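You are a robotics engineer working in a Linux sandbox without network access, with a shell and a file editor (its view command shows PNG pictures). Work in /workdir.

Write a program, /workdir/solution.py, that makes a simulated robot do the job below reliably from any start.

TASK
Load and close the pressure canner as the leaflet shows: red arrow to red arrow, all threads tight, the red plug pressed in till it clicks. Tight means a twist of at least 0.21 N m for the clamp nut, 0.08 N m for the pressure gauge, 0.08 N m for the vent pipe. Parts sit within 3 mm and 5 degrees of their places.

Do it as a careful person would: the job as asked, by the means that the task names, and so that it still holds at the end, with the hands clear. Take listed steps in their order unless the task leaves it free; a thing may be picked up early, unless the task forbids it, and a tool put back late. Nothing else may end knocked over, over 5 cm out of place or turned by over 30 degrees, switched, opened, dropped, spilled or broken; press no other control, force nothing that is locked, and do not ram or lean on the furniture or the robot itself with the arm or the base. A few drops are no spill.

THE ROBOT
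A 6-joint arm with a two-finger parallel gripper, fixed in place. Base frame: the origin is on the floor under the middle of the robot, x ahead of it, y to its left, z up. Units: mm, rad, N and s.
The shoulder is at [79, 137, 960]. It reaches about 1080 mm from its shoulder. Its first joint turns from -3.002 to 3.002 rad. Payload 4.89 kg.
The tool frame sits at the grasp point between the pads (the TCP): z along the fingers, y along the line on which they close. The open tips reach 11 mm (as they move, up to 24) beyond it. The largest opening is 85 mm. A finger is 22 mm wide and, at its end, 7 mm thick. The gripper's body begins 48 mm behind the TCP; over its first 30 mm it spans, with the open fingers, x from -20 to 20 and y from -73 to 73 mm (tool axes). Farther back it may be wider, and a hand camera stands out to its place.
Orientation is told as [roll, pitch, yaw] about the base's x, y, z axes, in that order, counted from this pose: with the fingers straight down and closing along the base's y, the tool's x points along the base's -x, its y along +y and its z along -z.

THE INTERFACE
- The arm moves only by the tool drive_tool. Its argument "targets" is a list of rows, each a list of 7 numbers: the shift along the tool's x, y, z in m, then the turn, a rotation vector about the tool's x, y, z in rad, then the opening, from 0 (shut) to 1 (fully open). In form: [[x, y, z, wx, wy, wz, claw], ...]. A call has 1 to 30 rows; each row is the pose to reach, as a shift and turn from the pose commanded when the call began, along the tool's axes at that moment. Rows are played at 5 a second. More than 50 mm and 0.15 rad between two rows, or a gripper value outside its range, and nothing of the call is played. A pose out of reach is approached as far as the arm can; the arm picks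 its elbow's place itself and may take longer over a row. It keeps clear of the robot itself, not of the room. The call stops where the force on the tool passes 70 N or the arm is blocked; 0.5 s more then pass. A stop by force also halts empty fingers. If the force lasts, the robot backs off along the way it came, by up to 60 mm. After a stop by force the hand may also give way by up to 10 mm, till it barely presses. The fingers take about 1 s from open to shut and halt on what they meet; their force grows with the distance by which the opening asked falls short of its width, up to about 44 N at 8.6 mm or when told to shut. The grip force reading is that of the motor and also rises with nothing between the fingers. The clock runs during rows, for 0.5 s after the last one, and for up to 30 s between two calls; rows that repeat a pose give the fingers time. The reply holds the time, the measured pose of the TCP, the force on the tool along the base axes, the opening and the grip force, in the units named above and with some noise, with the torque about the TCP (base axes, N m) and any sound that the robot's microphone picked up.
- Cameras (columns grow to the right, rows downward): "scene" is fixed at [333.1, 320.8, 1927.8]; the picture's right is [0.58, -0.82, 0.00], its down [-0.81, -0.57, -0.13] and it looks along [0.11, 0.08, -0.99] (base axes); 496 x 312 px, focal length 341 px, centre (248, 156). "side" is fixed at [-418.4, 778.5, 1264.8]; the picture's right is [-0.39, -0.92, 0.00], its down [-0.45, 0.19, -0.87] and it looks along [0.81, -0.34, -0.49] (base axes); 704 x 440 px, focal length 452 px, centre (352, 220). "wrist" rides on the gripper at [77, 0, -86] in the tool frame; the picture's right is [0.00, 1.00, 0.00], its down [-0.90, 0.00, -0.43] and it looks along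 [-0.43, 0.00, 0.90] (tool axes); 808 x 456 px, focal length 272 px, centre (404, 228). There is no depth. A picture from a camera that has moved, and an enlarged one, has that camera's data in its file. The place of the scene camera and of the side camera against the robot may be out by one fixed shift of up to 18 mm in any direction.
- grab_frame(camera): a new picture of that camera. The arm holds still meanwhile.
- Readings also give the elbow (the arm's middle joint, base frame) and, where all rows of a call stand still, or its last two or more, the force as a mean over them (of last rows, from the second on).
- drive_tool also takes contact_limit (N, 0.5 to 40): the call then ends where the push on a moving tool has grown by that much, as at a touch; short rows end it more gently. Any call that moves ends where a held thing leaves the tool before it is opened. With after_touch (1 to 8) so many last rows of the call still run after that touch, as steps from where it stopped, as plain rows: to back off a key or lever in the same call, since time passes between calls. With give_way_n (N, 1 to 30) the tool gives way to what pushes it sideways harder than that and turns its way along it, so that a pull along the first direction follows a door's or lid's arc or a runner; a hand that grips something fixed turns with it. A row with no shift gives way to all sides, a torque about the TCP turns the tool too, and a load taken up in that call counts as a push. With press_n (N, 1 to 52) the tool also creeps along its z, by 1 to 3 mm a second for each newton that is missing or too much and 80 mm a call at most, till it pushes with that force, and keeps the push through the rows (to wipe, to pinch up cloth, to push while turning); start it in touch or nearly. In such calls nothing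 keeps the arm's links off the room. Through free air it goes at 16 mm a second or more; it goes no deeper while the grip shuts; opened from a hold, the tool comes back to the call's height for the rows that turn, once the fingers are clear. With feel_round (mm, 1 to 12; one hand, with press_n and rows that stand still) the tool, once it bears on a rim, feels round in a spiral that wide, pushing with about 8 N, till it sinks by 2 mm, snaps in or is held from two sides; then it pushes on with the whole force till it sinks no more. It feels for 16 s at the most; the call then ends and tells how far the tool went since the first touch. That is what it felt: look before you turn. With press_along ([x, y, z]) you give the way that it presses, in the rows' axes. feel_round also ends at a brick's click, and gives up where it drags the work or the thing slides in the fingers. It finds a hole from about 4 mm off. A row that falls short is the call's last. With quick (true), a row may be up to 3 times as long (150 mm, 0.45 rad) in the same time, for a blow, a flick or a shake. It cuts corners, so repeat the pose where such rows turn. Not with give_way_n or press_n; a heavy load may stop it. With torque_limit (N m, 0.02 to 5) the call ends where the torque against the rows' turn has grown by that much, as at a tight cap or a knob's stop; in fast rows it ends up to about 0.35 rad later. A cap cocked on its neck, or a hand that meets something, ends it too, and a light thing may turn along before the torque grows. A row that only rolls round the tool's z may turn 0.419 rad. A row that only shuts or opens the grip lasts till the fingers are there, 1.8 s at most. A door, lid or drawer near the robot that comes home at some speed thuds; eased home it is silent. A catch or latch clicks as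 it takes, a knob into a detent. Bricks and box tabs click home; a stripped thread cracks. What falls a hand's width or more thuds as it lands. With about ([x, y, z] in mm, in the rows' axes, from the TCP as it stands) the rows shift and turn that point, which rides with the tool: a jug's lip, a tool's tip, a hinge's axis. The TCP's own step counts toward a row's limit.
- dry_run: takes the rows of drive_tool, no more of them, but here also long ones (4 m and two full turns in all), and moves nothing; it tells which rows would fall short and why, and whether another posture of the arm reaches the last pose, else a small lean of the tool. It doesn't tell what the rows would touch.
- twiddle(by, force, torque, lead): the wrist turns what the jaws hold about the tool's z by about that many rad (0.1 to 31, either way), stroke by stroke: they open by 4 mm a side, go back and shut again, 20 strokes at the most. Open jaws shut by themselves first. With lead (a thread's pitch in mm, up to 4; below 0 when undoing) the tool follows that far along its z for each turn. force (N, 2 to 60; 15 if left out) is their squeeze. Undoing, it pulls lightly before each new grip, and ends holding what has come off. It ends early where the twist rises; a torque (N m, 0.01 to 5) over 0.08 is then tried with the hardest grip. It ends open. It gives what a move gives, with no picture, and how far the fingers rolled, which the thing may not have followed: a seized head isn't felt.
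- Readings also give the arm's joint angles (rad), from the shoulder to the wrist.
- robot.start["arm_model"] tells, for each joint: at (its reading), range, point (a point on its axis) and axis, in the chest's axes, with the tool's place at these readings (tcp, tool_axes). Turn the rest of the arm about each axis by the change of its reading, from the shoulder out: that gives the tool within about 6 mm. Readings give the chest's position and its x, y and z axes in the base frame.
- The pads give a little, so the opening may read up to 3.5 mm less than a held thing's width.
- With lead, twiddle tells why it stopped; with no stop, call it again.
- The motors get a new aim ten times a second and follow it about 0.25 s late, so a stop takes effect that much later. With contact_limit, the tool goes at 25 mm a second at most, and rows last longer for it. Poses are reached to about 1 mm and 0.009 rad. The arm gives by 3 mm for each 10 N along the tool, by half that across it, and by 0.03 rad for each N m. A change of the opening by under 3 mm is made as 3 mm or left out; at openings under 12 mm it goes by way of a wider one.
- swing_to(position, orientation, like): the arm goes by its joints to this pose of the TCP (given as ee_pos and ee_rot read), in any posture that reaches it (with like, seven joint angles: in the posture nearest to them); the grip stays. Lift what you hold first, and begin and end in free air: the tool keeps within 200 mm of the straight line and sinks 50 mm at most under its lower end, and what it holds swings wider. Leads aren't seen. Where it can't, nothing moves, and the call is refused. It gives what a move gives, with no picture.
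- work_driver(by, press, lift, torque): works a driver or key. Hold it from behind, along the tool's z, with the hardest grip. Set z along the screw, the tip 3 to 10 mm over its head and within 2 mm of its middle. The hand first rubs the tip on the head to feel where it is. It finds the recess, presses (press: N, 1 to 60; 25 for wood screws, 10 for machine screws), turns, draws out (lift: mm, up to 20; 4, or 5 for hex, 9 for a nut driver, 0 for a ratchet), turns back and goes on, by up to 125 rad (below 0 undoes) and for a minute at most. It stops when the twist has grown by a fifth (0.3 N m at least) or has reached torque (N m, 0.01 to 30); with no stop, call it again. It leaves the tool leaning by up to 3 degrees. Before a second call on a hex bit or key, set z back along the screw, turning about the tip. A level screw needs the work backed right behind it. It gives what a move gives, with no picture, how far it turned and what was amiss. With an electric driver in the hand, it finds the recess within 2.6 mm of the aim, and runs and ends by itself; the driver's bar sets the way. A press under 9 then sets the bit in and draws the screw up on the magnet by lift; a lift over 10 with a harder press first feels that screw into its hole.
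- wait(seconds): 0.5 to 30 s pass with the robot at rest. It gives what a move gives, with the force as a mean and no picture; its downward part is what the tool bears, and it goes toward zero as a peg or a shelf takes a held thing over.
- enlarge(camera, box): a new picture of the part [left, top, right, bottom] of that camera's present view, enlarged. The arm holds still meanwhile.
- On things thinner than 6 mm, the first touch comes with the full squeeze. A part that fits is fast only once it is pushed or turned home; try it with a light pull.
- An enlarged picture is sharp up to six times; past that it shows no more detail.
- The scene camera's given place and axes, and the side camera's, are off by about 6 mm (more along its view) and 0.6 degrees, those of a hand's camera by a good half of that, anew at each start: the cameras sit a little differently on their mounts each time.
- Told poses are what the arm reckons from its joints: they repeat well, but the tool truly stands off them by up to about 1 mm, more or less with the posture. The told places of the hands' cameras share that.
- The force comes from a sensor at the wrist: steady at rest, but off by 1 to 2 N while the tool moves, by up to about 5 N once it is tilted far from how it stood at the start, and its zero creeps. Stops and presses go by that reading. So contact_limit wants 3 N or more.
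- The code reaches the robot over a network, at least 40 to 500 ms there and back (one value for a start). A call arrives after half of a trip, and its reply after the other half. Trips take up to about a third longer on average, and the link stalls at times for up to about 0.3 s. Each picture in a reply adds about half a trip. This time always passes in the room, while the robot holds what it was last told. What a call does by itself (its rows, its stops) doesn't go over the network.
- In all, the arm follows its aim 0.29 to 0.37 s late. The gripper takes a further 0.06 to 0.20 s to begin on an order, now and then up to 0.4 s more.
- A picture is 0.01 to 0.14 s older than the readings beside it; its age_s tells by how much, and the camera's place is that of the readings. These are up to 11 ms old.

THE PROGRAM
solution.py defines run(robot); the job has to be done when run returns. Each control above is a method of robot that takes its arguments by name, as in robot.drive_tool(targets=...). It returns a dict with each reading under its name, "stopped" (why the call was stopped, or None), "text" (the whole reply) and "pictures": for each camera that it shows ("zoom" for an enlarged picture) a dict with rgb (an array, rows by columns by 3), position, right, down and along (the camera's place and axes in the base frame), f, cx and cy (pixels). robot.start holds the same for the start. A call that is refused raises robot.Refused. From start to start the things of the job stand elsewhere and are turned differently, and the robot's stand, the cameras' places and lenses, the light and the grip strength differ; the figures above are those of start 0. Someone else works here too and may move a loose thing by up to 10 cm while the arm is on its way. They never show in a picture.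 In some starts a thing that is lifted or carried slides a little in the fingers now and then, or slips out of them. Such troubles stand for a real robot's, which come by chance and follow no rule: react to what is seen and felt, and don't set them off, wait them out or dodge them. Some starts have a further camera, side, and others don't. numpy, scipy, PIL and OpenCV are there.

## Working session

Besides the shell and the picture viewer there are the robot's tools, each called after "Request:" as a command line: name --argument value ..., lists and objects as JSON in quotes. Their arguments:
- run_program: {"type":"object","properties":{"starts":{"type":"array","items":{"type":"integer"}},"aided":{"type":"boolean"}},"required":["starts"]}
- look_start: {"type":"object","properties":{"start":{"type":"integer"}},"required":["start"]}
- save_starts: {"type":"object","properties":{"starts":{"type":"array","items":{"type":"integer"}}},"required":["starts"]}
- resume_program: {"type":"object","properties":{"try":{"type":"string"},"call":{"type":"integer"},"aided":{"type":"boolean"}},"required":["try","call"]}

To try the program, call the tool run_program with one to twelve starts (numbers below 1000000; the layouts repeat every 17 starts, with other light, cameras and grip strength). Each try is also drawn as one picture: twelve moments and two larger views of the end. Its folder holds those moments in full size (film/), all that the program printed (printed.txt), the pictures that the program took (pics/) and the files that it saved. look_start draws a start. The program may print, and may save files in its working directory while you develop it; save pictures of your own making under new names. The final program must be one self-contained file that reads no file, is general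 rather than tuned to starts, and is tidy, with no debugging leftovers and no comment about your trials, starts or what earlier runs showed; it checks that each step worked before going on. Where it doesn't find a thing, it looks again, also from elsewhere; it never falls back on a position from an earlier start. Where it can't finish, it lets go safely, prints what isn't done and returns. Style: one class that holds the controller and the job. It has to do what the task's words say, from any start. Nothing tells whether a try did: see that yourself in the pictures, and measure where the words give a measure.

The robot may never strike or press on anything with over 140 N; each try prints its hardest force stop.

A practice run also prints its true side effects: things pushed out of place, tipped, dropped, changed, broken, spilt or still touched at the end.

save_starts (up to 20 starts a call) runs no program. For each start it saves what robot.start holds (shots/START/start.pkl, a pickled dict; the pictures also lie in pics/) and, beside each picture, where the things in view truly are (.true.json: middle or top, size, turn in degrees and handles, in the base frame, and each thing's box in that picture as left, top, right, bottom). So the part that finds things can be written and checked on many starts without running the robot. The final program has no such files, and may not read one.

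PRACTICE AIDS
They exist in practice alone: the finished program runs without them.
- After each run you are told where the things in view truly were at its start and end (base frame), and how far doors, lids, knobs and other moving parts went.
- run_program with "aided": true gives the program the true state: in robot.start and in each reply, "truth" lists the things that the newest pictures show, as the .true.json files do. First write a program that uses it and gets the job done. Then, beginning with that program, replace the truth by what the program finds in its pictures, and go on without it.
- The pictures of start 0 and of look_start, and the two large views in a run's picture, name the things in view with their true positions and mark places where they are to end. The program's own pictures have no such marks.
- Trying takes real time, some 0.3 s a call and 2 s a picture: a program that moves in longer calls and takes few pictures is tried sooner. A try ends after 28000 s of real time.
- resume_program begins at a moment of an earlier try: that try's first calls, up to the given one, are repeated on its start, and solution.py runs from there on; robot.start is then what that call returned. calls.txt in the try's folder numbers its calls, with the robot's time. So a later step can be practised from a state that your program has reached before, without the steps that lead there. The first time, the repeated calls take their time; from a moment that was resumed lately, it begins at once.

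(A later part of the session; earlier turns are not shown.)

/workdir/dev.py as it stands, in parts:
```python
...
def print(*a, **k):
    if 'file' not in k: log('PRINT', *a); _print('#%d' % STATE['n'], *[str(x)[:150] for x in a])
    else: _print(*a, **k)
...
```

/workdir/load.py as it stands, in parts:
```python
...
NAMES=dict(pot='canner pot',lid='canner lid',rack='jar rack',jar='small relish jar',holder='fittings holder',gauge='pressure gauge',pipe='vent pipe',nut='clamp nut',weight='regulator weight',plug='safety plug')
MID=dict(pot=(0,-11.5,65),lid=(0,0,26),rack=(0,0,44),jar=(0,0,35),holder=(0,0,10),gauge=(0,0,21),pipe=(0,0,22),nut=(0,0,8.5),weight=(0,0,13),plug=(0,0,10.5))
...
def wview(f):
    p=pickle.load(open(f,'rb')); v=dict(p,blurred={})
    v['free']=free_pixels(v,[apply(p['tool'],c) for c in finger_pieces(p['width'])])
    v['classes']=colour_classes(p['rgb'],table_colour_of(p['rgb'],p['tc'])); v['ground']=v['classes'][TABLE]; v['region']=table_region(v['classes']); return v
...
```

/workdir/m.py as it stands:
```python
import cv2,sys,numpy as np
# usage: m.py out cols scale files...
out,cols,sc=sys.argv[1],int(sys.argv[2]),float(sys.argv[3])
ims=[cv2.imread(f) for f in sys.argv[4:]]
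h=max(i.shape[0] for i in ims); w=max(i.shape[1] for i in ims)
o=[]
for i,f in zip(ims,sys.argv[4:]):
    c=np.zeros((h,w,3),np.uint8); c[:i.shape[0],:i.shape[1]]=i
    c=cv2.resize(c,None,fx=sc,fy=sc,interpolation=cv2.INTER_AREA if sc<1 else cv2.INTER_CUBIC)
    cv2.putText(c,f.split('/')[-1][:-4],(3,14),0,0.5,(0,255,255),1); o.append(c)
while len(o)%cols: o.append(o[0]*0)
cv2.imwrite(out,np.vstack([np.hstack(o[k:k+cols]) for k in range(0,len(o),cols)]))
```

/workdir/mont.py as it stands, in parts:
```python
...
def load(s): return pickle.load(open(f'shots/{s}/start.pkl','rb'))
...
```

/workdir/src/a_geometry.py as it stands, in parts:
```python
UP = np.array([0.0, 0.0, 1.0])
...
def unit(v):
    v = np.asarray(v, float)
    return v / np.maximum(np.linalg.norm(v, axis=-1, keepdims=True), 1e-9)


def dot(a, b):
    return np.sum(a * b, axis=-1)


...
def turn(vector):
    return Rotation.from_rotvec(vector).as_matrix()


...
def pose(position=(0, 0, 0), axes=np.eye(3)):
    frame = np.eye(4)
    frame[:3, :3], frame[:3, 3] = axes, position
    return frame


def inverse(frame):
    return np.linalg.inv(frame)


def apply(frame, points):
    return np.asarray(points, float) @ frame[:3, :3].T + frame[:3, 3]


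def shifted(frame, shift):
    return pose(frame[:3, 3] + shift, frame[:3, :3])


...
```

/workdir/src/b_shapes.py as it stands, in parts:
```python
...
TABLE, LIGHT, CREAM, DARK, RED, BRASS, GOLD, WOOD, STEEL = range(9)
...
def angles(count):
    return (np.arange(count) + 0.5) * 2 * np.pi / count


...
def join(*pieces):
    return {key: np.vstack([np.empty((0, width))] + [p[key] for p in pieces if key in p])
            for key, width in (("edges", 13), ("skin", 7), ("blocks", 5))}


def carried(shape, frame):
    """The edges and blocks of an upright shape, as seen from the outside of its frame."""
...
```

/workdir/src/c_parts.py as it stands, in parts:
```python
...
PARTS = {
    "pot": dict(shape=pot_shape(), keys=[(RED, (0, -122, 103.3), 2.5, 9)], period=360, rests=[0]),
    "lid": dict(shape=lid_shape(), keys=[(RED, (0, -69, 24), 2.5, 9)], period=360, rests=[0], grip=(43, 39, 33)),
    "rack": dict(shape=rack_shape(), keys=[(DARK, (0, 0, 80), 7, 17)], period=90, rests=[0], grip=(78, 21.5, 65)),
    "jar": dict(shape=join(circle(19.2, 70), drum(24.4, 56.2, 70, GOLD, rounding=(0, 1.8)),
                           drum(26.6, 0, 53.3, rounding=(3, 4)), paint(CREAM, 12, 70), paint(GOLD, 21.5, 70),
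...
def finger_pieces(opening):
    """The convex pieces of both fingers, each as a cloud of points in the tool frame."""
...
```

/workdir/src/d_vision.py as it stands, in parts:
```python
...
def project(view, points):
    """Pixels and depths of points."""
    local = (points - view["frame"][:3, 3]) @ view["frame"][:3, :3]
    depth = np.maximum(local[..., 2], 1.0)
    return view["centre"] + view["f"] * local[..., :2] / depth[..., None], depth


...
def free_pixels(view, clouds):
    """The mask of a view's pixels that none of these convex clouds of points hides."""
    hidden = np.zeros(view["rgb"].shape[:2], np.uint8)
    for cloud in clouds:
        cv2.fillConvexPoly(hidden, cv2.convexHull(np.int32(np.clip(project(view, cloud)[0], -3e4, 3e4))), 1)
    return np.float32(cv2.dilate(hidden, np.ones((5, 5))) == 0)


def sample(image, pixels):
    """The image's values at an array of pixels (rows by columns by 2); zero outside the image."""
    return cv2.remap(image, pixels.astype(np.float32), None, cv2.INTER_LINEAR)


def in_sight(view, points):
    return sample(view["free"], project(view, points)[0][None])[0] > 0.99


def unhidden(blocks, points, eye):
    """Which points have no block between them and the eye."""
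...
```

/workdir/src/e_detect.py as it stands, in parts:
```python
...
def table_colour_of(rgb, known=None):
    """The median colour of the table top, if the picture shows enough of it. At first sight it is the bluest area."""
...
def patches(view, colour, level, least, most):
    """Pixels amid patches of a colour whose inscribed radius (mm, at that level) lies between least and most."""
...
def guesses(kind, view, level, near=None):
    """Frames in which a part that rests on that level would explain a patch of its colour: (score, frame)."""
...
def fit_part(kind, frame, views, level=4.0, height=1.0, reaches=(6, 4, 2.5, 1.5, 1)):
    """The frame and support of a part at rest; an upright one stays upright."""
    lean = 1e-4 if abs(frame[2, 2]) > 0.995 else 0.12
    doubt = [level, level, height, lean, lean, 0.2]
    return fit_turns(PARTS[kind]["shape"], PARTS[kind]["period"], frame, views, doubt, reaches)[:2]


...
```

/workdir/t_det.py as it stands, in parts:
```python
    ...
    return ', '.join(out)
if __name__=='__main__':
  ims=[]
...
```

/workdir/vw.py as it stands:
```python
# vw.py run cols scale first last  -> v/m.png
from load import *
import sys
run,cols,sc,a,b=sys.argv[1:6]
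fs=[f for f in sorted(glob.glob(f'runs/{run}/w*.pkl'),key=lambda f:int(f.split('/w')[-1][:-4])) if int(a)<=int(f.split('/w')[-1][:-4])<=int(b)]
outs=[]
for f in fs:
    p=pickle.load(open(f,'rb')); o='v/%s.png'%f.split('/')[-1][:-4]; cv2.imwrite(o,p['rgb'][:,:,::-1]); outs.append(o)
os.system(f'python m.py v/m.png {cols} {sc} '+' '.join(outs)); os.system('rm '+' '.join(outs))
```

```bash
cd /workdir && grep -n "register\|PRINT\|====" runs/015_start114/log.txt | cut -c1-260 | head -60; python vw.py 015_start114 2 0.9 654 659
```

```text
2:  64.1 #35 register plug 0.85 [781  -7 734] t0; nut 0.80 [416 217 733] t0; rack 0.72 [712 271 733] t0; nut 0.62 [283 480 733] t0; nut 0.58 [401 615 733] t0; gauge 0.57 [902 184 734] t0; holder 0.51 [820 164 734] t0; jar 0.47 [870  67 734] t0; nut 0.44 [186 4
3:  64.1 #35 ==== install rack 0
4: 104.0 #40 register rack 0.84 [712 271 735] t0 ERR [-0.2  0.4 -0.4] tilt 0/0 yaw 45/-45
16: 138.4 #58 ==== install jar 0
17: 147.7 #63 register jar 0.68 [616  96 734] t0 ERR [ 0.1  0.1 -1.1] tilt 0/0 yaw 0/-158
29: 185.0 #82 ==== install jar 1
30: 195.1 #87 register jar 0.78 [709 -48 734] t0 ERR [-0.3 -0.4 -1.3] tilt 0/0 yaw 0/119
42: 234.9 #107 ==== install jar 2
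43: 246.4 #113 register jar 0.71 [870  68 734] t0 ERR [-0.3  0.5 -1. ] tilt 0/0 yaw 0/7
55: 284.6 #132 ==== install jar 3
56: 293.8 #137 register gauge 0.67 [901 185 735] t0 ERR [-0.1  0.7  0.4] tilt 0/0 yaw 0/133
57: 305.4 #142 register  
58: 305.4 #142 register  
59: 331.8 #158 register  
60: 348.5 #163 register  
61: 348.5 #163 register  
62: 380.6 #181 register jar 0.22 [511 254 734] t0 ERR [-0.4 -0.1 -1.2] tilt 0/0 yaw 0/-46
63: 398.1 #186 register jar 0.55 [511 254 734] t0 ERR [-0.4  0.1 -1.3] tilt 0/0 yaw 0/-46
75: 435.1 #205 ==== install lid 0
76: 446.6 #211 register lid 0.85 [256 820 733] t0 ERR [-0.6  0.  -1.6] tilt 0/0 yaw -97/-98
88: 480.5 #229 ==== install nut 0
89: 489.1 #234 register nut 0.65 [416 217 734] t0 ERR [ 0.2  0.5 -0.4] tilt 0/0 yaw 11/174
118: 630.1 #296 ==== install nut 1
119: 643.6 #303 register weight 0.83 [233 437 734] t0 ERR [ 0.   0.5 -0.6] tilt 0/0 yaw 0/10
120: 652.3 #308 register nut 0.82 [186 492 735] t0 ERR [-0.8  0.4  0.1] tilt 0/0 yaw 5/-156
145: 785.6 #365 ==== install nut 2
146: 795.1 #371 register nut 0.86 [283 480 734] t0 ERR [-0.4 -0.  -0.2] tilt 0/0 yaw 22/113
169: 930.2 #427 ==== install nut 3
170: 940.5 #433 register nut 0.78 [401 614 735] t0 ERR [-0.7  0.3  0. ] tilt 0/0 yaw -6/12
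270:1329.6 #653 ==== install pipe 0
271:1340.1 #659 register  
272:1349.2 #665 register  
273:1357.7 #670 register  
274:1383.9 #686 register pipe 0.29 [756 382 744] t90 ERR [ 0.3  0.2 -1.6] tilt 90/90 yaw -168/66
275:1396.3 #692 register  
276:1405.4 #698 register  
277:1413.6 #703 register  
278:1442.0 #720 register pipe 0.28 [757 382 743] t90 ERR [ 0.4  0.  -1.6] tilt 90/90 yaw 171/66
279:1454.5 #726 register  
280:1463.7 #732 register  
281:1471.9 #737 register  
282:1501.8 #755 register pipe 0.28 [756 382 744] t90 ERR [ 0.5  0.1 -1.5] tilt 90/90 yaw 179/66
283:1514.5 #761 register  
284:1514.5 #761 PRINT Trying again: the pipe is not to be found.
285:1517.5 #763 ==== install pipe 0
286:1526.4 #769 register  
287:1534.6 #774 register  
288:1561.4 #790 register pipe 0.27 [756 382 744] t91 ERR [ 0.2  0.1 -1.5] tilt 91/90 yaw -140/66
289:1574.0 #796 register  
290:1583.3 #802 register  
291:1591.7 #807 register  
292:1618.3 #823 register pipe 0.29 [757 382 744] t89 ERR [ 0.4  0.1 -1.2] tilt 89/90 yaw 152/66
293:1630.0 #829 register  
294:1639.1 #835 register  
295:1647.3 #840 register  
296:1673.9 #856 register pipe 0.29 [757 382 744] t90 ERR [ 0.6 -0.1 -1.5] tilt 90/90 yaw 156/66
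297:1685.8 #862 register  
298:1694.9 #868 register  
299:1703.0 #873 register  
300:1729.7 #889 register pipe 0.31 [756 382 744] t91 ERR [ 0.4 -0.  -1.4] tilt 91/90 yaw 156/66
```

View /workdir/v/m.png

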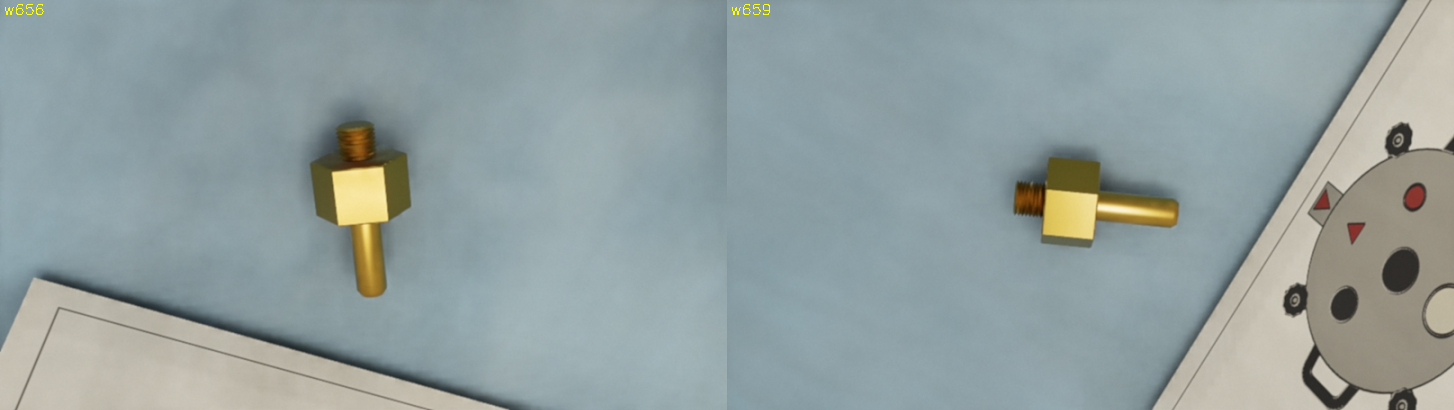

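```bash
cd /workdir && cat > t_c.py <<'EOF'
from load import *
import sys
run=sys.argv[1]; outs=[]
for n in sys.argv[2:]:
    v=wview(f'runs/{run}/w{int(n):03d}.pkl')
    print(n,'tc',v['tc'],'own',table_colour_of(v['rgb'],v['tc']))
    c=v['classes'].astype(np.float32)
    a=np.dstack([c[TABLE],c[LIGHT],c[RED]]); b=np.dstack([c[DARK],c[GOLD]*0.6+c[CREAM]*0.4,c[BRASS]])
    for k,im in (('i',v['rgb'][:,:,::-1]),('a',a*255*(0.5+0.5*v['region'][...,None])),('b',b*255)):
        o=f'v/c{n}{k}.png'; cv2.imwrite(o,np.uint8(im)); outs.append(o)
os.system('python m.py v/m.png 3 0.7 '+' '.join(outs)); os.system('rm '+' '.join(outs))
EOF
python t_c.py 015_start114 656 659; python - <<'EOF'
from load import *
v=wview('/workdir/runs/015_start114/w656.pkl')
tc=table_colour_of(v['rgb'],v['tc'])
for name,(x,y) in dict(top=(400,215),left=(358,210),right=(440,205),stem=(395,160),tube=(410,290),tubeside=(398,290)).items():
    p=v['rgb'][y-2:y+3,x-2:x+3].mean((0,1)); r,g,b=p*np.array([0.6,0.72,0.795])/tc
    print(name,p,'bright %.2f warm %.2f ruddy %.2f'%((r+g+b)/3,(r-b)/(r+b+.03),(r-g)/(r+g+.03)), v['classes'][:,y,x])
print(patches(v,BRASS,735+15,0,100))
print([ (s,f[:3,3]) for s,f in guesses('pipe',v,734.5)])
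EOF
```

```text
656 tc [178. 195. 198.] own [142. 161. 166.]
659 tc [178. 195. 198.] own [143. 162. 167.]
top [247.16 230.08 160.  ] bright 0.95 warm 0.15 ruddy 0.01 [0.   0.   0.99 0.   0.   0.   1.   1.   0.99]
left [87.24 82.48 42.44] bright 0.31 warm 0.27 ruddy -0.00 [0.   0.   0.   0.   0.   0.48 1.   0.   0.19]
right [93.24 86.84 39.24] bright 0.32 warm 0.34 ruddy 0.01 [0.   0.   0.   0.   0.   0.98 1.   0.   0.  ]
stem [137.28  86.92  22.8 ] bright 0.36 warm 0.65 ruddy 0.19 [0. 0. 0. 0. 0. 1. 1. 0. 0.]
tube [202.04 165.64  67.28] bright 0.64 warm 0.44 ruddy 0.07 [0. 0. 0. 0. 0. 1. 1. 0. 0.]
tubeside [139.96 107.64  40.04] bright 0.42 warm 0.49 ruddy 0.10 [0. 0. 0. 0. 0. 1. 1. 0. 0.]
[[396 166]
 [407 266]
 [411 304]
 [439 197]
 [360 195]
 [371 237]]
[]
```

View /workdir/v/m.png

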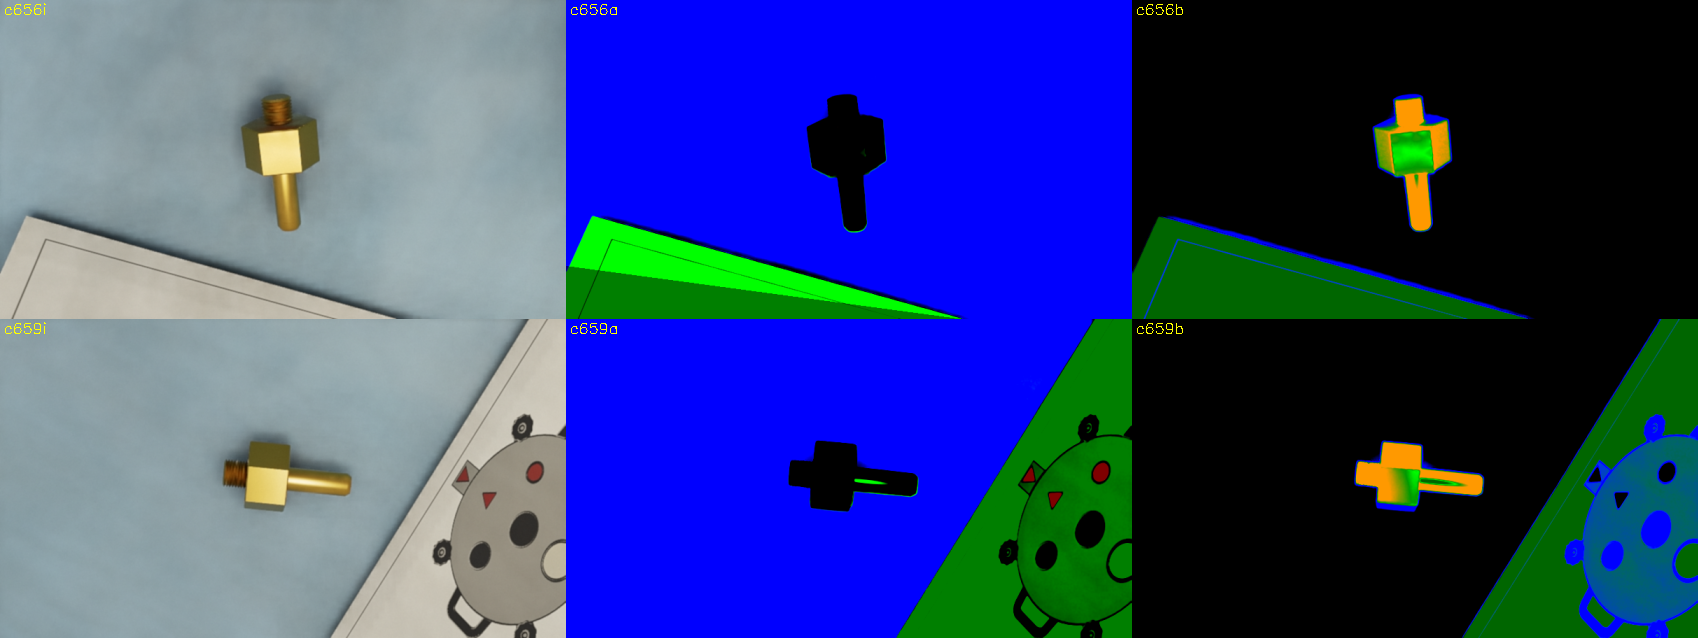

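```bash
cd /workdir && grep -n "register\|PRINT\|====" runs/015_start213/log.txt | cut -c1-400 | head -48; ls runs/015_start213/w*.pkl | sed 's/.*\/w//; s/.pkl//' | head -50 | tr '\n' ' '; python t_c.py 015_start213 77 80 85
```

```text
2:  66.1 #33 register plug 0.99 [705 259 734] t0; nut 0.95 [160 728 734] t0; rack 0.87 [807 469 734] t0; nut 0.87 [234 662 734] t0; nut 0.86 [ 75 792 734] t0; weight 0.84 [419 478 734] t0; lid 0.80 [306 861 734] t0; nut 0.77 [520 812 734] t0; gauge 0.74 [1012  388  734] t0; holder 0.70 [888 309 734] t0; jar 0.68 [781 187 734] t0; jar 0.68 [654 364 734] t0; jar 0.60 [956 269 733] t0; jar 0.54 [567 
3:  66.1 #33 ==== install rack 0
4: 108.5 #39 register rack 0.89 [807 468 735] t0 ERR [ 0.4  0.2 -0.4] tilt 0/0 yaw 30/-60
16: 147.2 #57 ==== install jar 0
17: 156.9 #62 register jar 0.83 [565 332 734] t0 ERR [ 0.5 -0.1 -1.4] tilt 0/0 yaw 0/-144
20: 173.5 #68 PRINT Trying again: the fingers missed the jar.
21: 176.6 #70 ==== install jar 0
22: 185.2 #75 register jar 0.51 [560 411 734] t0 ERR [ 0.4  0.2 -1.4] tilt 0/0 yaw 0/-143
23: 195.2 #80 register  
24: 208.4 #85 register  
25: 232.9 #99 register  
26: 252.1 #104 register  
27: 278.1 #118 register  
28: 294.1 #123 register  
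29: 318.2 #137 register  
30: 335.5 #142 register jar 0.79 [561 411 734] t0 ERR [ 0.7  0.  -1.1] tilt 0/0 yaw 0/-143
42: 376.7 #161 ==== install jar 1
43: 386.3 #166 register jar 0.81 [653 364 733] t0 ERR [ 0.2  0.1 -1.5] tilt 0/0 yaw 0/140
55: 424.3 #184 ==== install jar 2
56: 434.5 #189 register jar 0.83 [781 187 734] t0 ERR [ 0.   0.3 -1.3] tilt 0/0 yaw 0/169
68: 477.6 #209 ==== install jar 3
69: 491.3 #216 register jar 0.80 [955 268 734] t0 ERR [ 0.1  0.4 -0.9] tilt 0/0 yaw 0/-164
81: 530.8 #234 ==== install lid 0
82: 544.2 #241 register lid 0.91 [306 861 733] t0 ERR [-0.1  0.3 -1.8] tilt 0/0 yaw -121/-122
94: 579.8 #259 ==== install nut 0
95: 589.2 #264 register nut 0.93 [234 662 734] t0 ERR [ 0.4 -0.5 -0.7] tilt 0/0 yaw 10/-115
120: 730.1 #321 ==== install nut 1
121: 739.7 #326 register nut 0.93 [159 727 734] t0 ERR [-0.5 -0.7 -0.1] tilt 0/0 yaw 27/-27
145: 879.2 #383 ==== install nut 2
146: 888.9 #388 register nut 0.94 [ 74 792 734] t0 ERR [ 0.5 -0.1 -0.4] tilt 0/0 yaw 21/75
174:1036.5 #450 ==== install nut 3
175:1050.0 #457 register nut 0.95 [520 812 734] t0 ERR [ 0.4  0.3 -0.8] tilt 0/0 yaw 21/-140
270:1442.6 #661 ==== install pipe 0
271:1453.6 #667 register pipe 0.82 [588 232 744] t89 ERR [ 0.1  0.  -1. ] tilt 89/90 yaw 26/23
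277:1471.5 #674 PRINT Trying again: the pipe slipped out of the fingers.
278:1474.9 #676 ==== install pipe 0
279:1483.8 #681 register pipe 0.55 [609 206 744] t89 ERR [ 1.1  0.3 -1.2] tilt 89/90 yaw -14/-143
280:1493.1 #686 register pipe 0.55 [610 206 743] t83 ERR [1.2 0.4 0.9] tilt 83/90 yaw 33/-143
302:1599.5 #733 ==== install gauge 0
303:1612.0 #740 register  
304:1620.2 #745 register gauge 0.23 [453 721 737] t51 ERR [-562.4  318.1   -5.7] tilt 51/0 yaw -102/0
305:1632.8 #750 register  
306:1644.4 #755 register  
307:1657.9 #760 register  
308:1688.6 #776 register  
309:1706.3 #781 register  
310:1738.8 #797 register  
311:1755.2 #802 register  
003 006 008 011 013 015 017 021 024 027 030 033 036 039 042 048 051 057 060 062 073 075 078 080 083 085 088 090 093 095 097 099 102 104 107 109 112 114 116 118 121 123 126 128 131 133 135 137 140 142 Traceback (most recent call last):
  File "/workdir/t_c.py", line 5, in <module>
    v=wview(f'runs/{run}/w{int(n):03d}.pkl')
  File "/workdir/load.py", line 14, in wview
    p=pickle.load(open(f,'rb')); v=dict(p,blurred={})
                  ~~~~^^^^^^^^
FileNotFoundError: [Errno 2] No such file or directory: 'runs/015_start213/w077.pkl'
```

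```bash
cd /workdir && python t_c.py 015_start213 78 80 738 740 2>&1 | tail -5; ls runs/015_start213/w7[34]*
```

```text
78 tc [112. 133. 140.] own [114. 138. 146.]
80 tc [112. 133. 140.] own [106. 128. 136.]
738 tc [112. 133. 140.] own [ 78.  96. 103.]
740 tc [112. 133. 140.] own [ 85. 103. 110.]
runs/015_start213/w738.pkl
runs/015_start213/w740.pkl
runs/015_start213/w743.pkl
runs/015_start213/w745.pkl
runs/015_start213/w748.pkl
```

View /workdir/v/m.png

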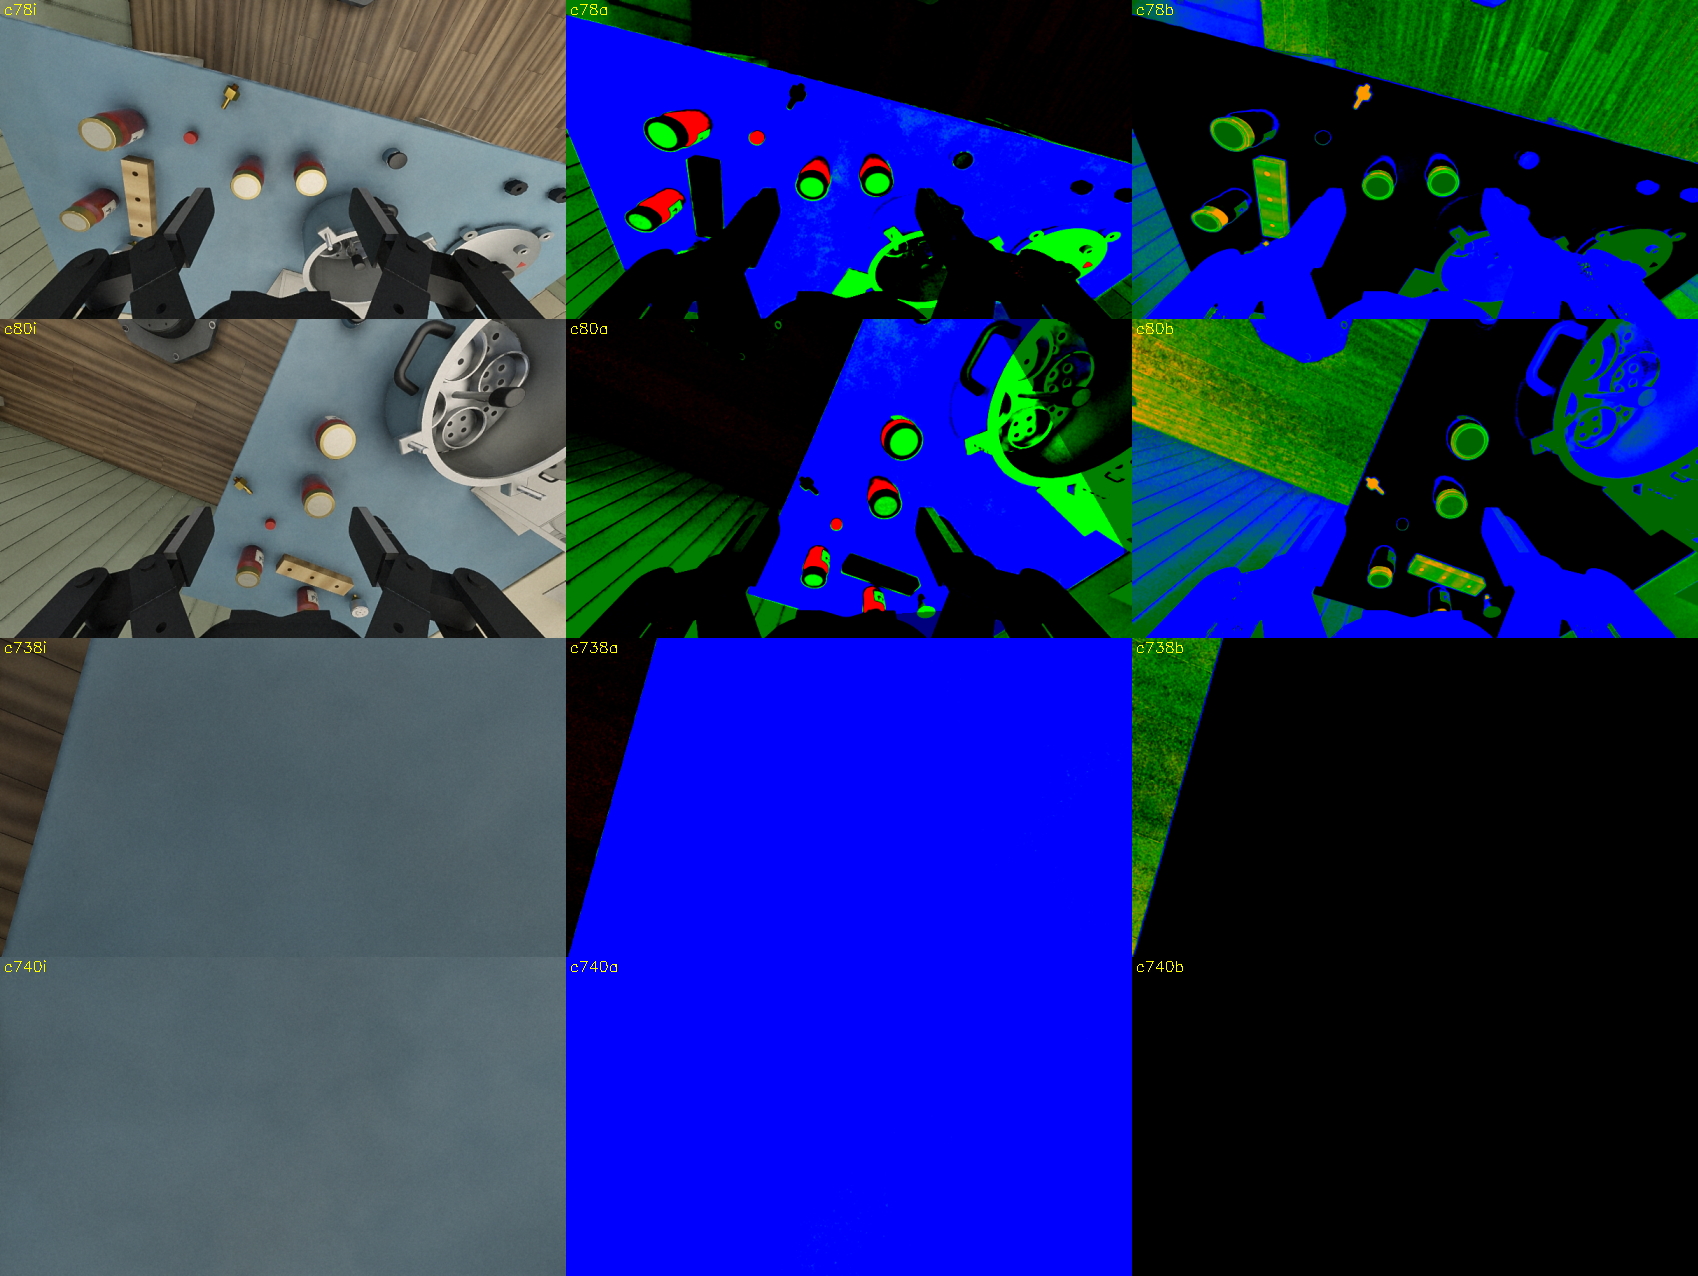

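```bash
cd /workdir && sed -n 2p runs/015_start213/log.txt | cut -c400-900; sed -n 2p runs/015_start219/log.txt | cut -c1-900;  grep -n "register\|PRINT\|====" runs/015_start219/log.txt | cut -c1-150 | sed -n 20,36p; python - <<'EOF'
import pickle,glob
p=pickle.load(open('/workdir/runs/015_start219/w006.pkl','rb'))
for t in p['truth'][:4]: print(t)
print(len(glob.glob('/workdir/runs/01[25]*/w*.pkl')), len(glob.glob('/workdir/runs/*/w*.pkl')))
EOF
python t_c.py 015_start219 $(ls runs/015_start219/w0[01]*.pkl | sed 's/.*\/w//; s/.pkl//' | sed -n '2,3p;6,7p')
```

```text
32 732] t0; pipe 0.49 [588 232 744] t90; gauge 0.23 [615 323 735] t44 
  62.5 #33 register rack 0.80 [747 377 734] t0; plug 0.80 [596 201 734] t0; nut 0.75 [201 679 733] t0; gauge 0.65 [842 481 734] t0; lid 0.61 [345 791 733] t0; weight 0.54 [423 387 734] t0; nut 0.51 [568 707 734] t0; nut 0.45 [325 475 734] t0; jar 0.43 [868 149 735] t0; jar 0.43 [697 224 735] t0; holder 0.41 [852 272 734] t0; jar 0.33 [731 103 734] t0; jar 0.24 [581 309 734] t0 
156: 816.6 #360 ==== install nut 3
157: 825.0 #365 register weight 0.81 [423 387 734] t0 ERR [ 0.  -0.3 -0.9] tilt 0/0 yaw 0/-43
158: 834.0 #370 register  
159: 858.8 #384 register  
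160: 878.5 #389 register  
161: 906.7 #404 register nut 0.53 [267 573 733] t0 ERR [ 0.7 -0.9 -1.2] tilt 0/0 yaw -7/44
162: 928.4 #410 register nut 0.86 [266 574 734] t0 ERR [ 0.4 -0.4 -0.6] tilt 0/0 yaw 26/44
259:1303.8 #616 ==== install gauge 0
260:1313.9 #622 register gauge 0.51 [842 482 733] t0 ERR [-0.2  0.1 -1.7] tilt 0/0 yaw 20/-139
285:1409.2 #670 ==== install pipe 0
286:1416.8 #675 register  
287:1442.1 #690 register  
288:1453.0 #695 register  
289:1478.2 #709 register  
290:1488.8 #714 register  
291:1512.1 #728 register  
292:1512.1 #728 PRINT Trying again: the pipe is not to be found.
{'name': 'canner pot', 'centre': [525.0, 526.0, 800.0], 'size': [276.0, 236.0, 131.0], 'yaw': -45.0, 'tilt': 0, 'foot_top_z': [735.0, 866.0]}
{'name': 'jar rack', 'centre': [747.0, 377.0, 779.0], 'size': [180.0, 180.0, 88.0], 'yaw': -45.0, 'tilt': 0, 'foot_top_z': [735.0, 823.0]}
{'name': 'small relish jar', 'centre': [697.0, 223.0, 770.0], 'size': [54.0, 54.0, 70.0], 'yaw': -140.0, 'tilt': 0, 'foot_top_z': [735.0, 805.0]}
{'name': 'small relish jar', 'centre': [580.0, 309.0, 770.0], 'size': [54.0, 54.0, 70.0], 'yaw': -88.0, 'tilt': 0, 'foot_top_z': [735.0, 805.0]}
2243 3494
006 tc None own [155. 191. 214.]
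008 tc None own [151. 186. 209.]
015 tc None own [146. 181. 206.]
017 tc None own [147. 180. 203.]
```

View /workdir/v/m.png

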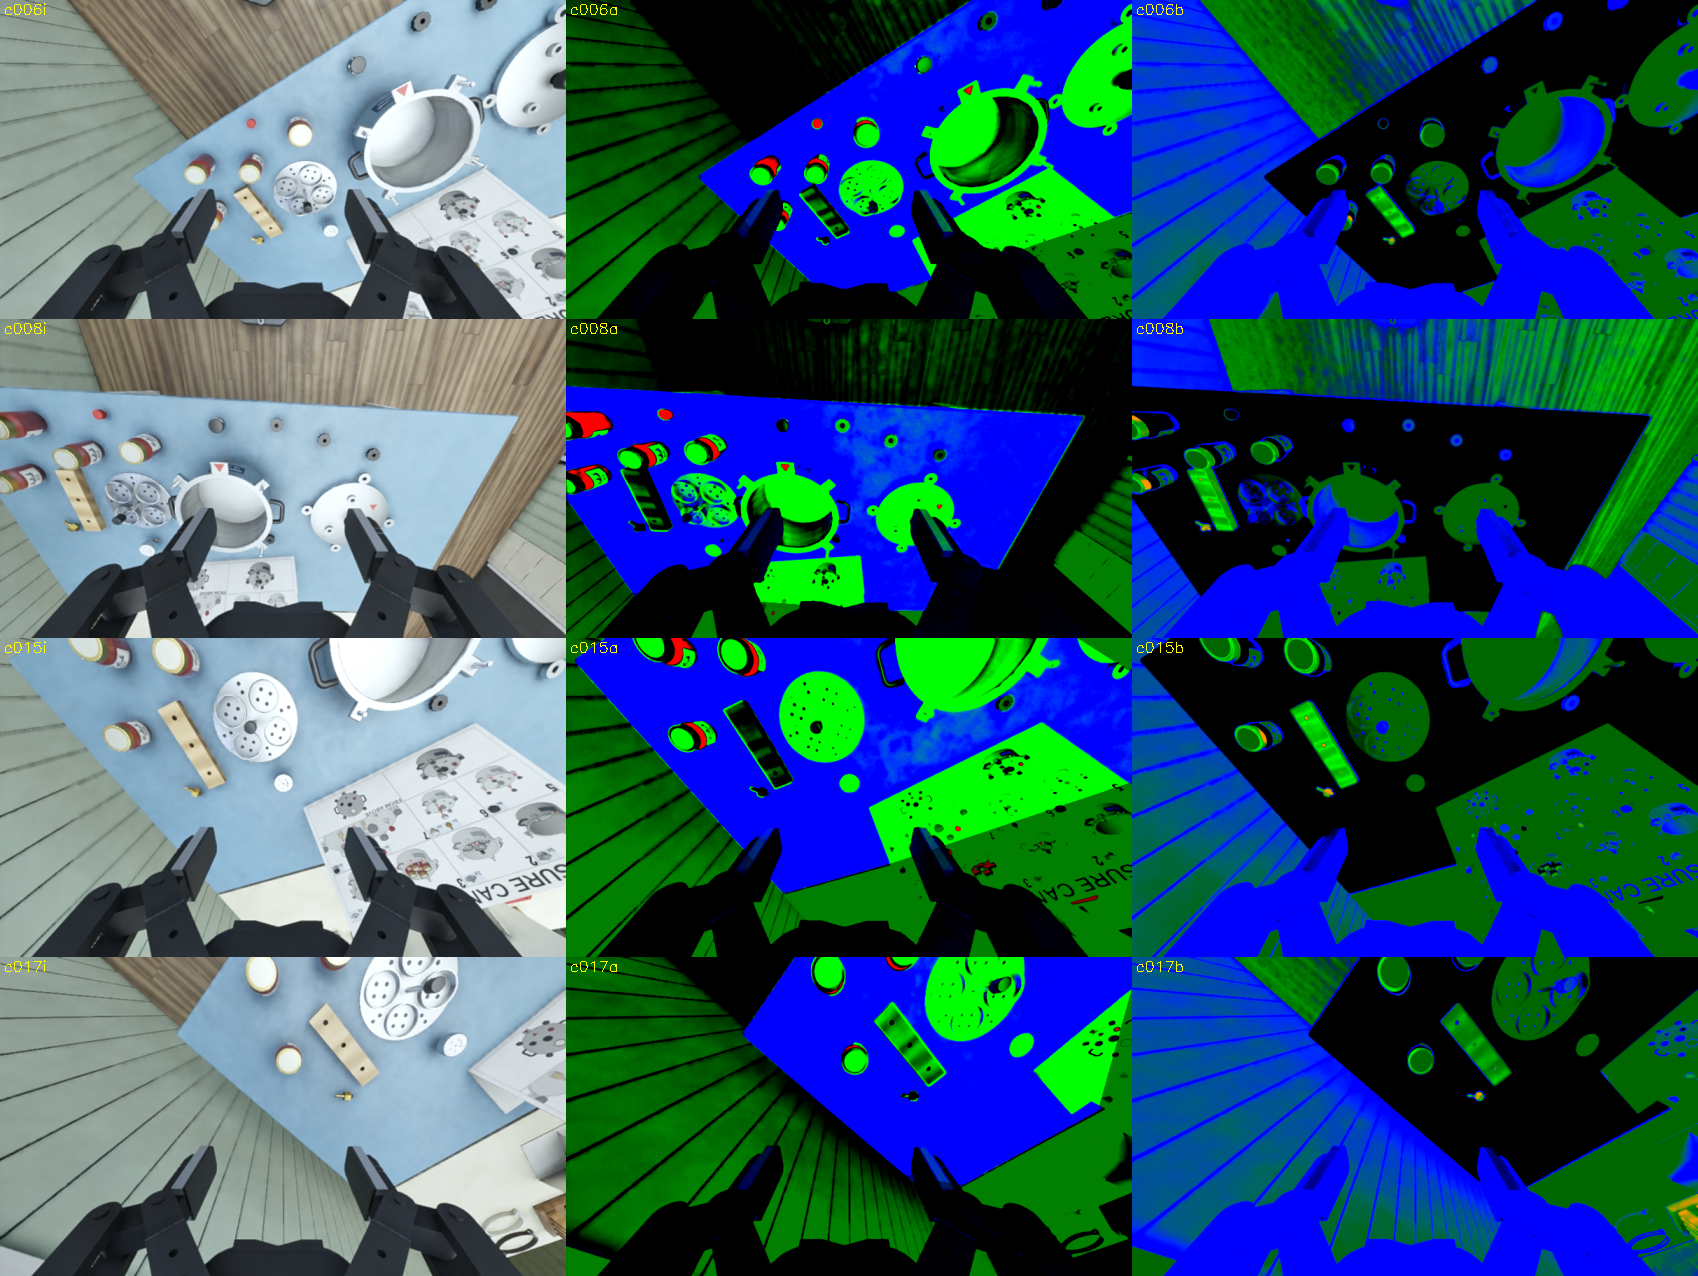

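```bash
cd /workdir && cat > t_samples.py <<'EOF'
from load import *
import sys
KIND={v:k for k,v in NAMES.items()}
def true_frames(v,cache):
    out=[]
    for t in v['truth']:
        k=KIND.get(t['name'])
        if not k: continue
        c=np.array(t['centre'])
        if t['tilt']<3:
            f=pose(axes=turn(np.radians(t['yaw'])*UP)); f=shifted(f,c-apply(f,MID[k])); out.append((k,f,t))
        else:
            key=(k,*np.round(c/3)); 
            if key in cache: out.append((k,cache[key][1],t))
    return out
rows=[]
for run in sorted(glob.glob('runs/01[025]_start*')):
    st=int(run.split('start')[1])
    fs=sorted(glob.glob(run+'/w*.pkl'),key=lambda f:int(f.split('/w')[-1][:-4]))
    cache={}
    vs=[]
    for f in fs:
        p=pickle.load(open(f,'rb'))
        if 'tz' not in p or p['tc'] is None and False: continue
        p['n']=int(f.split('/w')[-1][:-4]); vs.append(p)
    if not vs: continue
    mount=None
    snaps=sorted(glob.glob(run+'/s*.pkl'))
    if not snaps: continue
    mount=pickle.load(open(snaps[0],'rb'))['mount']; first=int(snaps[0].split('/s')[-1][:3])
    vs=vs[:110]
    for p in vs:
        if p['n']<=first: p['frame']=p['frame']@mount
        p['free']=free_pixels(p,[apply(p['tool'],c) for c in finger_pieces(p['width'])]); p['blurred']={}
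    for p in vs:
        for t in p['truth']:
            k=KIND.get(t['name'])
            if k and t['tilt']>=3 and p['hold'] is None:
                c=np.array(t['centre']); key=(k,*np.round(c/3))
                if not in_sight(p,c[None])[0]: continue
                gr=project(p,c)[1]/p['f']
                if key in cache and cache[key][2]<gr*1.5: continue
                res=[]
                for h in angles(16):
                    f=pose(axes=turn(h*UP)@turn([0,np.radians(t['tilt']),0])); f=shifted(f,c-apply(f,MID[k]))
                    res.append(fit_part(k,f,[p],level=2))
                f,s=max(res,key=lambda r:r[1]); cache[key]=(s,f,gr); p['blurred']={}
    for p in vs:
        if p['hold'] is not None: continue
        tc=table_colour_of(p['rgb'],p['tc'])
        im=cv2.GaussianBlur(p['rgb'].astype(np.float32),(0,0),0.7)
        tf=true_frames(p,cache)
        allblocks=np.vstack([carried(PARTS[k]['shape'],f)['blocks'] for k,f,t in tf if f[2,2]>0.99] or [np.empty((0,5))])
        for k,f,t in tf:
            if t['foot_top_z'][0]>750: continue
            sh=PARTS[k]['shape']; eye=apply(inverse(f),p['frame'][:3,3])
            pts,nrm,col=np.split(sh['skin'],[3,6],axis=1)
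            facing=dot(unit(eye-pts),nrm); ok=(facing>0.3)&unhidden(sh['blocks'][:12],pts,eye)
            W=apply(f,pts); ok&=in_sight(p,W)
            others=np.vstack([np.empty((0,5))]+[carried(PARTS[k2]['shape'],f2)['blocks'] for k2,f2,t2 in tf if f2[2,2]>0.99 and t2 is not t])
            if ok.sum()<4: continue
            ok[ok]=unhidden(others,W[ok],p['frame'][:3,3])
            if ok.sum()<4: continue
            px,d=project(p,W[ok]); rgb=sample(im,px[None])[0]
            rows.append(np.column_stack([np.full((ok.sum(),3),(st,p['n'],list(PARTS).index(k))),col[ok,0],facing[ok],d/p['f'],rgb,np.tile(tc,(ok.sum(),1))]))
    print(run,len(vs),sum(map(len,rows)),flush=True)
np.save('samples.npy',np.vstack(rows))
EOF
time python t_samples.py
```

```text
runs/010_start0 110 6715
runs/010_start10 110 14816
runs/010_start11 110 22263
runs/010_start13 110 28384
runs/010_start9 110 34247
runs/012_start20 110 40337
runs/012_start22 110 48039
runs/012_start24 110 65105
runs/012_start27 76 70848
runs/012_start28 110 76534
runs/012_start40 110 83512
runs/015_start114 110 93433
runs/015_start118 110 100635
runs/015_start213 110 112717
runs/015_start219 110 120409
runs/015_start24 110 127413
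runs/015_start27 110 134186
real	0m49.620s
user	0m43.488s
sys	0m3.390s
```

```bash
cd /workdir && cat > t_stat.py <<'EOF'
from load import *
S=np.load('samples.npy'); K=list(PARTS); CN='TABLE LIGHT CREAM DARK RED BRASS GOLD WOOD STEEL'.split()
starts=sorted(set(S[:,0].astype(int)),key=lambda s:np.median(S[S[:,0]==s,9:12].mean(1)))
def feats(R):
    r,g,b=(R[:,6:9]*np.array([0.6,0.72,0.795])/R[:,9:12]).T
    return (r+g+b)/3,(r-b)/(r+b+.03),(r-g)/(r+g+.03)
print('start        ',' '.join('%14d'%s for s in starts))
print('table        ',' '.join('%14s'%','.join('%d'%x for x in np.median(S[S[:,0]==s,9:12],0)) for s in starts))
for k,c in (('nut',DARK),('weight',DARK),('pipe',BRASS),('gauge',BRASS),('gauge',LIGHT),('jar',CREAM),('jar',GOLD),('jar',RED),('plug',RED),('holder',WOOD),('lid',LIGHT),('lid',RED),('rack',LIGHT)):
    line=[]
    for s in starts:
        R=S[(S[:,0]==s)&(S[:,2]==K.index(k))&(S[:,3]==c)]
        line.append('%14s'%(','.join('%.2f'%np.median(x) for x in feats(R)).replace('0.','.') if len(R) else ''))
    print('%-7s%-6s'%(k,CN[c]),' '.join(line))
EOF
python t_stat.py; python -c "import matplotlib" 
```

```text
start                    213             11              9             24             10             13             40             27              0             28             20             22            219            114            118
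table            106,128,136    116,137,146    114,137,150    121,140,142    107,141,158    115,139,152    117,143,148    129,152,159    127,154,167    137,158,167    140,160,169    142,169,183    146,180,203    168,190,196    174,204,212
nut    DARK    .34,-.01,-.01    .39,.01,.00    .36,.01,.01   .31,.01,-.00  .35,-.00,-.01    .36,.01,.00    .36,.01,.00   .30,.00,-.00    .38,.01,.00    .41,.01,.00   .39,.00,-.00  .35,-.03,-.02  .43,-.04,-.02  .37,-.02,-.02  .32,-.01,-.01
weight DARK      .40,.01,.00    .34,.00,.00    .39,.03,.02    .32,.03,.01  .27,-.00,-.01    .36,.02,.01    .44,.02,.01    .39,.01,.00    .42,.02,.00    .38,.02,.01    .42,.00,.00  .32,-.07,-.03  .40,-.03,-.02  .48,-.02,-.02  .28,-.04,-.02
pipe   BRASS     .35,.41,.08    .48,.34,.06    .34,.45,.09    .36,.36,.08    .33,.48,.10    .42,.46,.10    .37,.45,.08    .39,.38,.08    .36,.46,.09    .46,.38,.06    .37,.44,.08    .41,.23,.03    .46,.22,.03    .42,.24,.03    .36,.37,.06
gauge  BRASS    .29,.02,-.03    .47,.35,.07    .27,.12,.00   .22,.25,-.01    .20,.19,.07   .27,.12,-.01   .24,.19,-.02  .39,-.01,-.01   .28,.09,-.02    .46,.39,.07  .38,-.08,-.07  .40,-.14,-.10  .36,-.10,-.09    .37,.15,.03   .33,.10,-.02
gauge  LIGHT    1.06,.02,.01                  1.16,.03,.01  1.10,.00,-.00   1.12,.04,.02   1.13,.03,.01   1.12,.02,.01   1.06,.01,.01   1.13,.02,.01  1.09,.00,-.00 1.02,-.00,-.00  .95,-.01,-.00    .94,.01,.00  .95,-.04,-.02  1.00,-.01,.00
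jar    CREAM     .95,.06,.02   1.00,.07,.02    .99,.06,.01   1.17,.05,.01    .94,.07,.02    .99,.08,.02   1.01,.06,.01    .84,.06,.01    .95,.06,.01   .94,.03,-.00    .94,.05,.00    .88,.03,.00    .92,.02,.00  .88,-.02,-.03   .87,.01,-.01
jar    GOLD      .64,.26,.05    .71,.28,.06    .68,.29,.06    .86,.24,.05    .58,.27,.06    .70,.30,.06    .64,.27,.05    .58,.22,.04    .67,.28,.06    .67,.24,.04    .67,.24,.04    .62,.19,.03    .68,.20,.03    .64,.14,.00    .61,.19,.02
jar    RED       .31,.16,.21    .36,.24,.25    .32,.25,.24    .27,.26,.24    .28,.19,.24    .34,.20,.21    .29,.13,.17    .27,.21,.22    .32,.23,.23    .34,.15,.17    .30,.23,.24    .28,.15,.18    .35,.14,.19    .29,.23,.21    .27,.15,.16
plug   RED       .48,.48,.44    .50,.45,.42    .45,.48,.45    .49,.48,.43    .48,.48,.44    .53,.46,.42    .49,.48,.44    .47,.47,.42    .48,.48,.44    .50,.45,.41    .48,.45,.41    .50,.39,.37    .48,.36,.34    .42,.41,.37    .46,.44,.41
holder WOOD      .83,.22,.07    .87,.19,.06    .86,.25,.09    .83,.20,.06    .77,.23,.08    .86,.23,.08    .87,.23,.08    .78,.24,.08    .88,.21,.07    .82,.18,.05    .82,.17,.05    .78,.16,.05    .80,.13,.04    .78,.14,.03    .86,.20,.06
lid    LIGHT     .96,.01,.00   1.02,.01,.01   .97,.01,-.00  .97,-.00,-.00    .94,.01,.01   1.04,.01,.00   .99,-.00,.00  .88,-.01,-.00  1.03,.00,-.00  .94,-.01,-.01  .91,-.01,-.00  .87,-.02,-.01  .90,-.01,-.01  .83,-.06,-.04  .80,-.05,-.02
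lid    RED       .60,.36,.33    .60,.36,.31    .59,.35,.32    .57,.44,.39    .57,.41,.37    .57,.37,.34    .60,.35,.31    .58,.30,.27    .59,.36,.33    .59,.33,.30    .60,.26,.24    .60,.21,.19    .65,.19,.19    .61,.17,.16    .61,.16,.14
rack   LIGHT     .80,.01,.01    .88,.00,.00   .84,-.00,.00   .76,-.00,.00    .79,.00,.01    .88,.01,.01   .93,-.00,.00  .78,-.01,-.00  .86,-.01,-.00  .82,-.02,-.01  .79,-.01,-.01  .84,-.02,-.01  .83,-.02,-.01  .77,-.05,-.03  .78,-.03,-.01Traceback (most recent call last):
  File "<string>", line 1, in <module>
    import matplotlib
ModuleNotFoundError: No module named 'matplotlib'
```

```bash
cd /workdir && cat > t_tone.py <<'EOF'
from load import *
S=np.load('samples.npy'); K=list(PARTS); CN='TABLE LIGHT CREAM DARK RED BRASS GOLD WOOD STEEL'.split()
starts=sorted(set(S[:,0].astype(int)),key=lambda s:np.median(S[S[:,0]==s,9:12].mean(1)))
REF=np.array([122.,147,162])
def norm(R,g,a):
    lin=lambda x:(x/255+1e-4)**g/(1-a*(x/255+1e-4)**g)
    L=lin(R[:,6:9])*lin(REF)/lin(R[:,9:12]); y=255*(L/(1+a*L))**(1/g)
    return y*np.array([0.6,0.72,0.795])/REF
def feats(x):
    r,g,b=x.T
    return (r+g+b)/3,(r-b)/(r+b+.03),(r-g)/(r+g+.03)
G=(('nut',DARK),('weight',DARK),('pipe',BRASS),('gauge',LIGHT),('jar',CREAM),('jar',GOLD),('jar',RED),('plug',RED),('holder',WOOD),('lid',LIGHT),('lid',RED),('rack',LIGHT))
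groups={(k,c):[S[(S[:,0]==s)&(S[:,2]==K.index(k))&(S[:,3]==c)] for s in starts] for k,c in G}
if __name__=='__main__':
  for g in (1.5,2.2,3,4):
    for a in (0,0.5,0.7,0.8,0.9,0.95,0.99):
        sd=np.array([np.std([[np.median(x) for x in feats(norm(R,g,a))] for R in Rs if len(R)],0) for Rs in groups.values()])
        print(g,a,np.round(sd.mean(0),4))
EOF
python t_tone.py
```

```text
1.5 0 [0.05 0.04 0.02]
1.5 0.5 [0.04 0.03 0.02]
1.5 0.7 [0.04 0.02 0.01]
1.5 0.8 [0.04 0.02 0.01]
1.5 0.9 [0.04 0.02 0.01]
1.5 0.95 [0.05 0.03 0.01]
1.5 0.99 [0.05 0.03 0.02]
2.2 0 [0.05 0.04 0.02]
2.2 0.5 [0.04 0.03 0.02]
2.2 0.7 [0.04 0.02 0.01]
2.2 0.8 [0.04 0.02 0.01]
2.2 0.9 [0.04 0.02 0.01]
2.2 0.95 [0.04 0.02 0.01]
2.2 0.99 [0.05 0.02 0.01]
3 0 [0.05 0.04 0.02]
3 0.5 [0.04 0.03 0.02]
3 0.7 [0.04 0.03 0.01]
3 0.8 [0.04 0.02 0.01]
3 0.9 [0.04 0.02 0.01]
3 0.95 [0.04 0.02 0.01]
3 0.99 [0.04 0.02 0.01]
4 0 [0.05 0.04 0.02]
4 0.5 [0.04 0.03 0.02]
4 0.7 [0.04 0.03 0.02]
4 0.8 [0.04 0.03 0.01]
4 0.9 [0.04 0.02 0.01]
4 0.95 [0.04 0.02 0.01]
4 0.99 [0.04 0.02 0.01]
```

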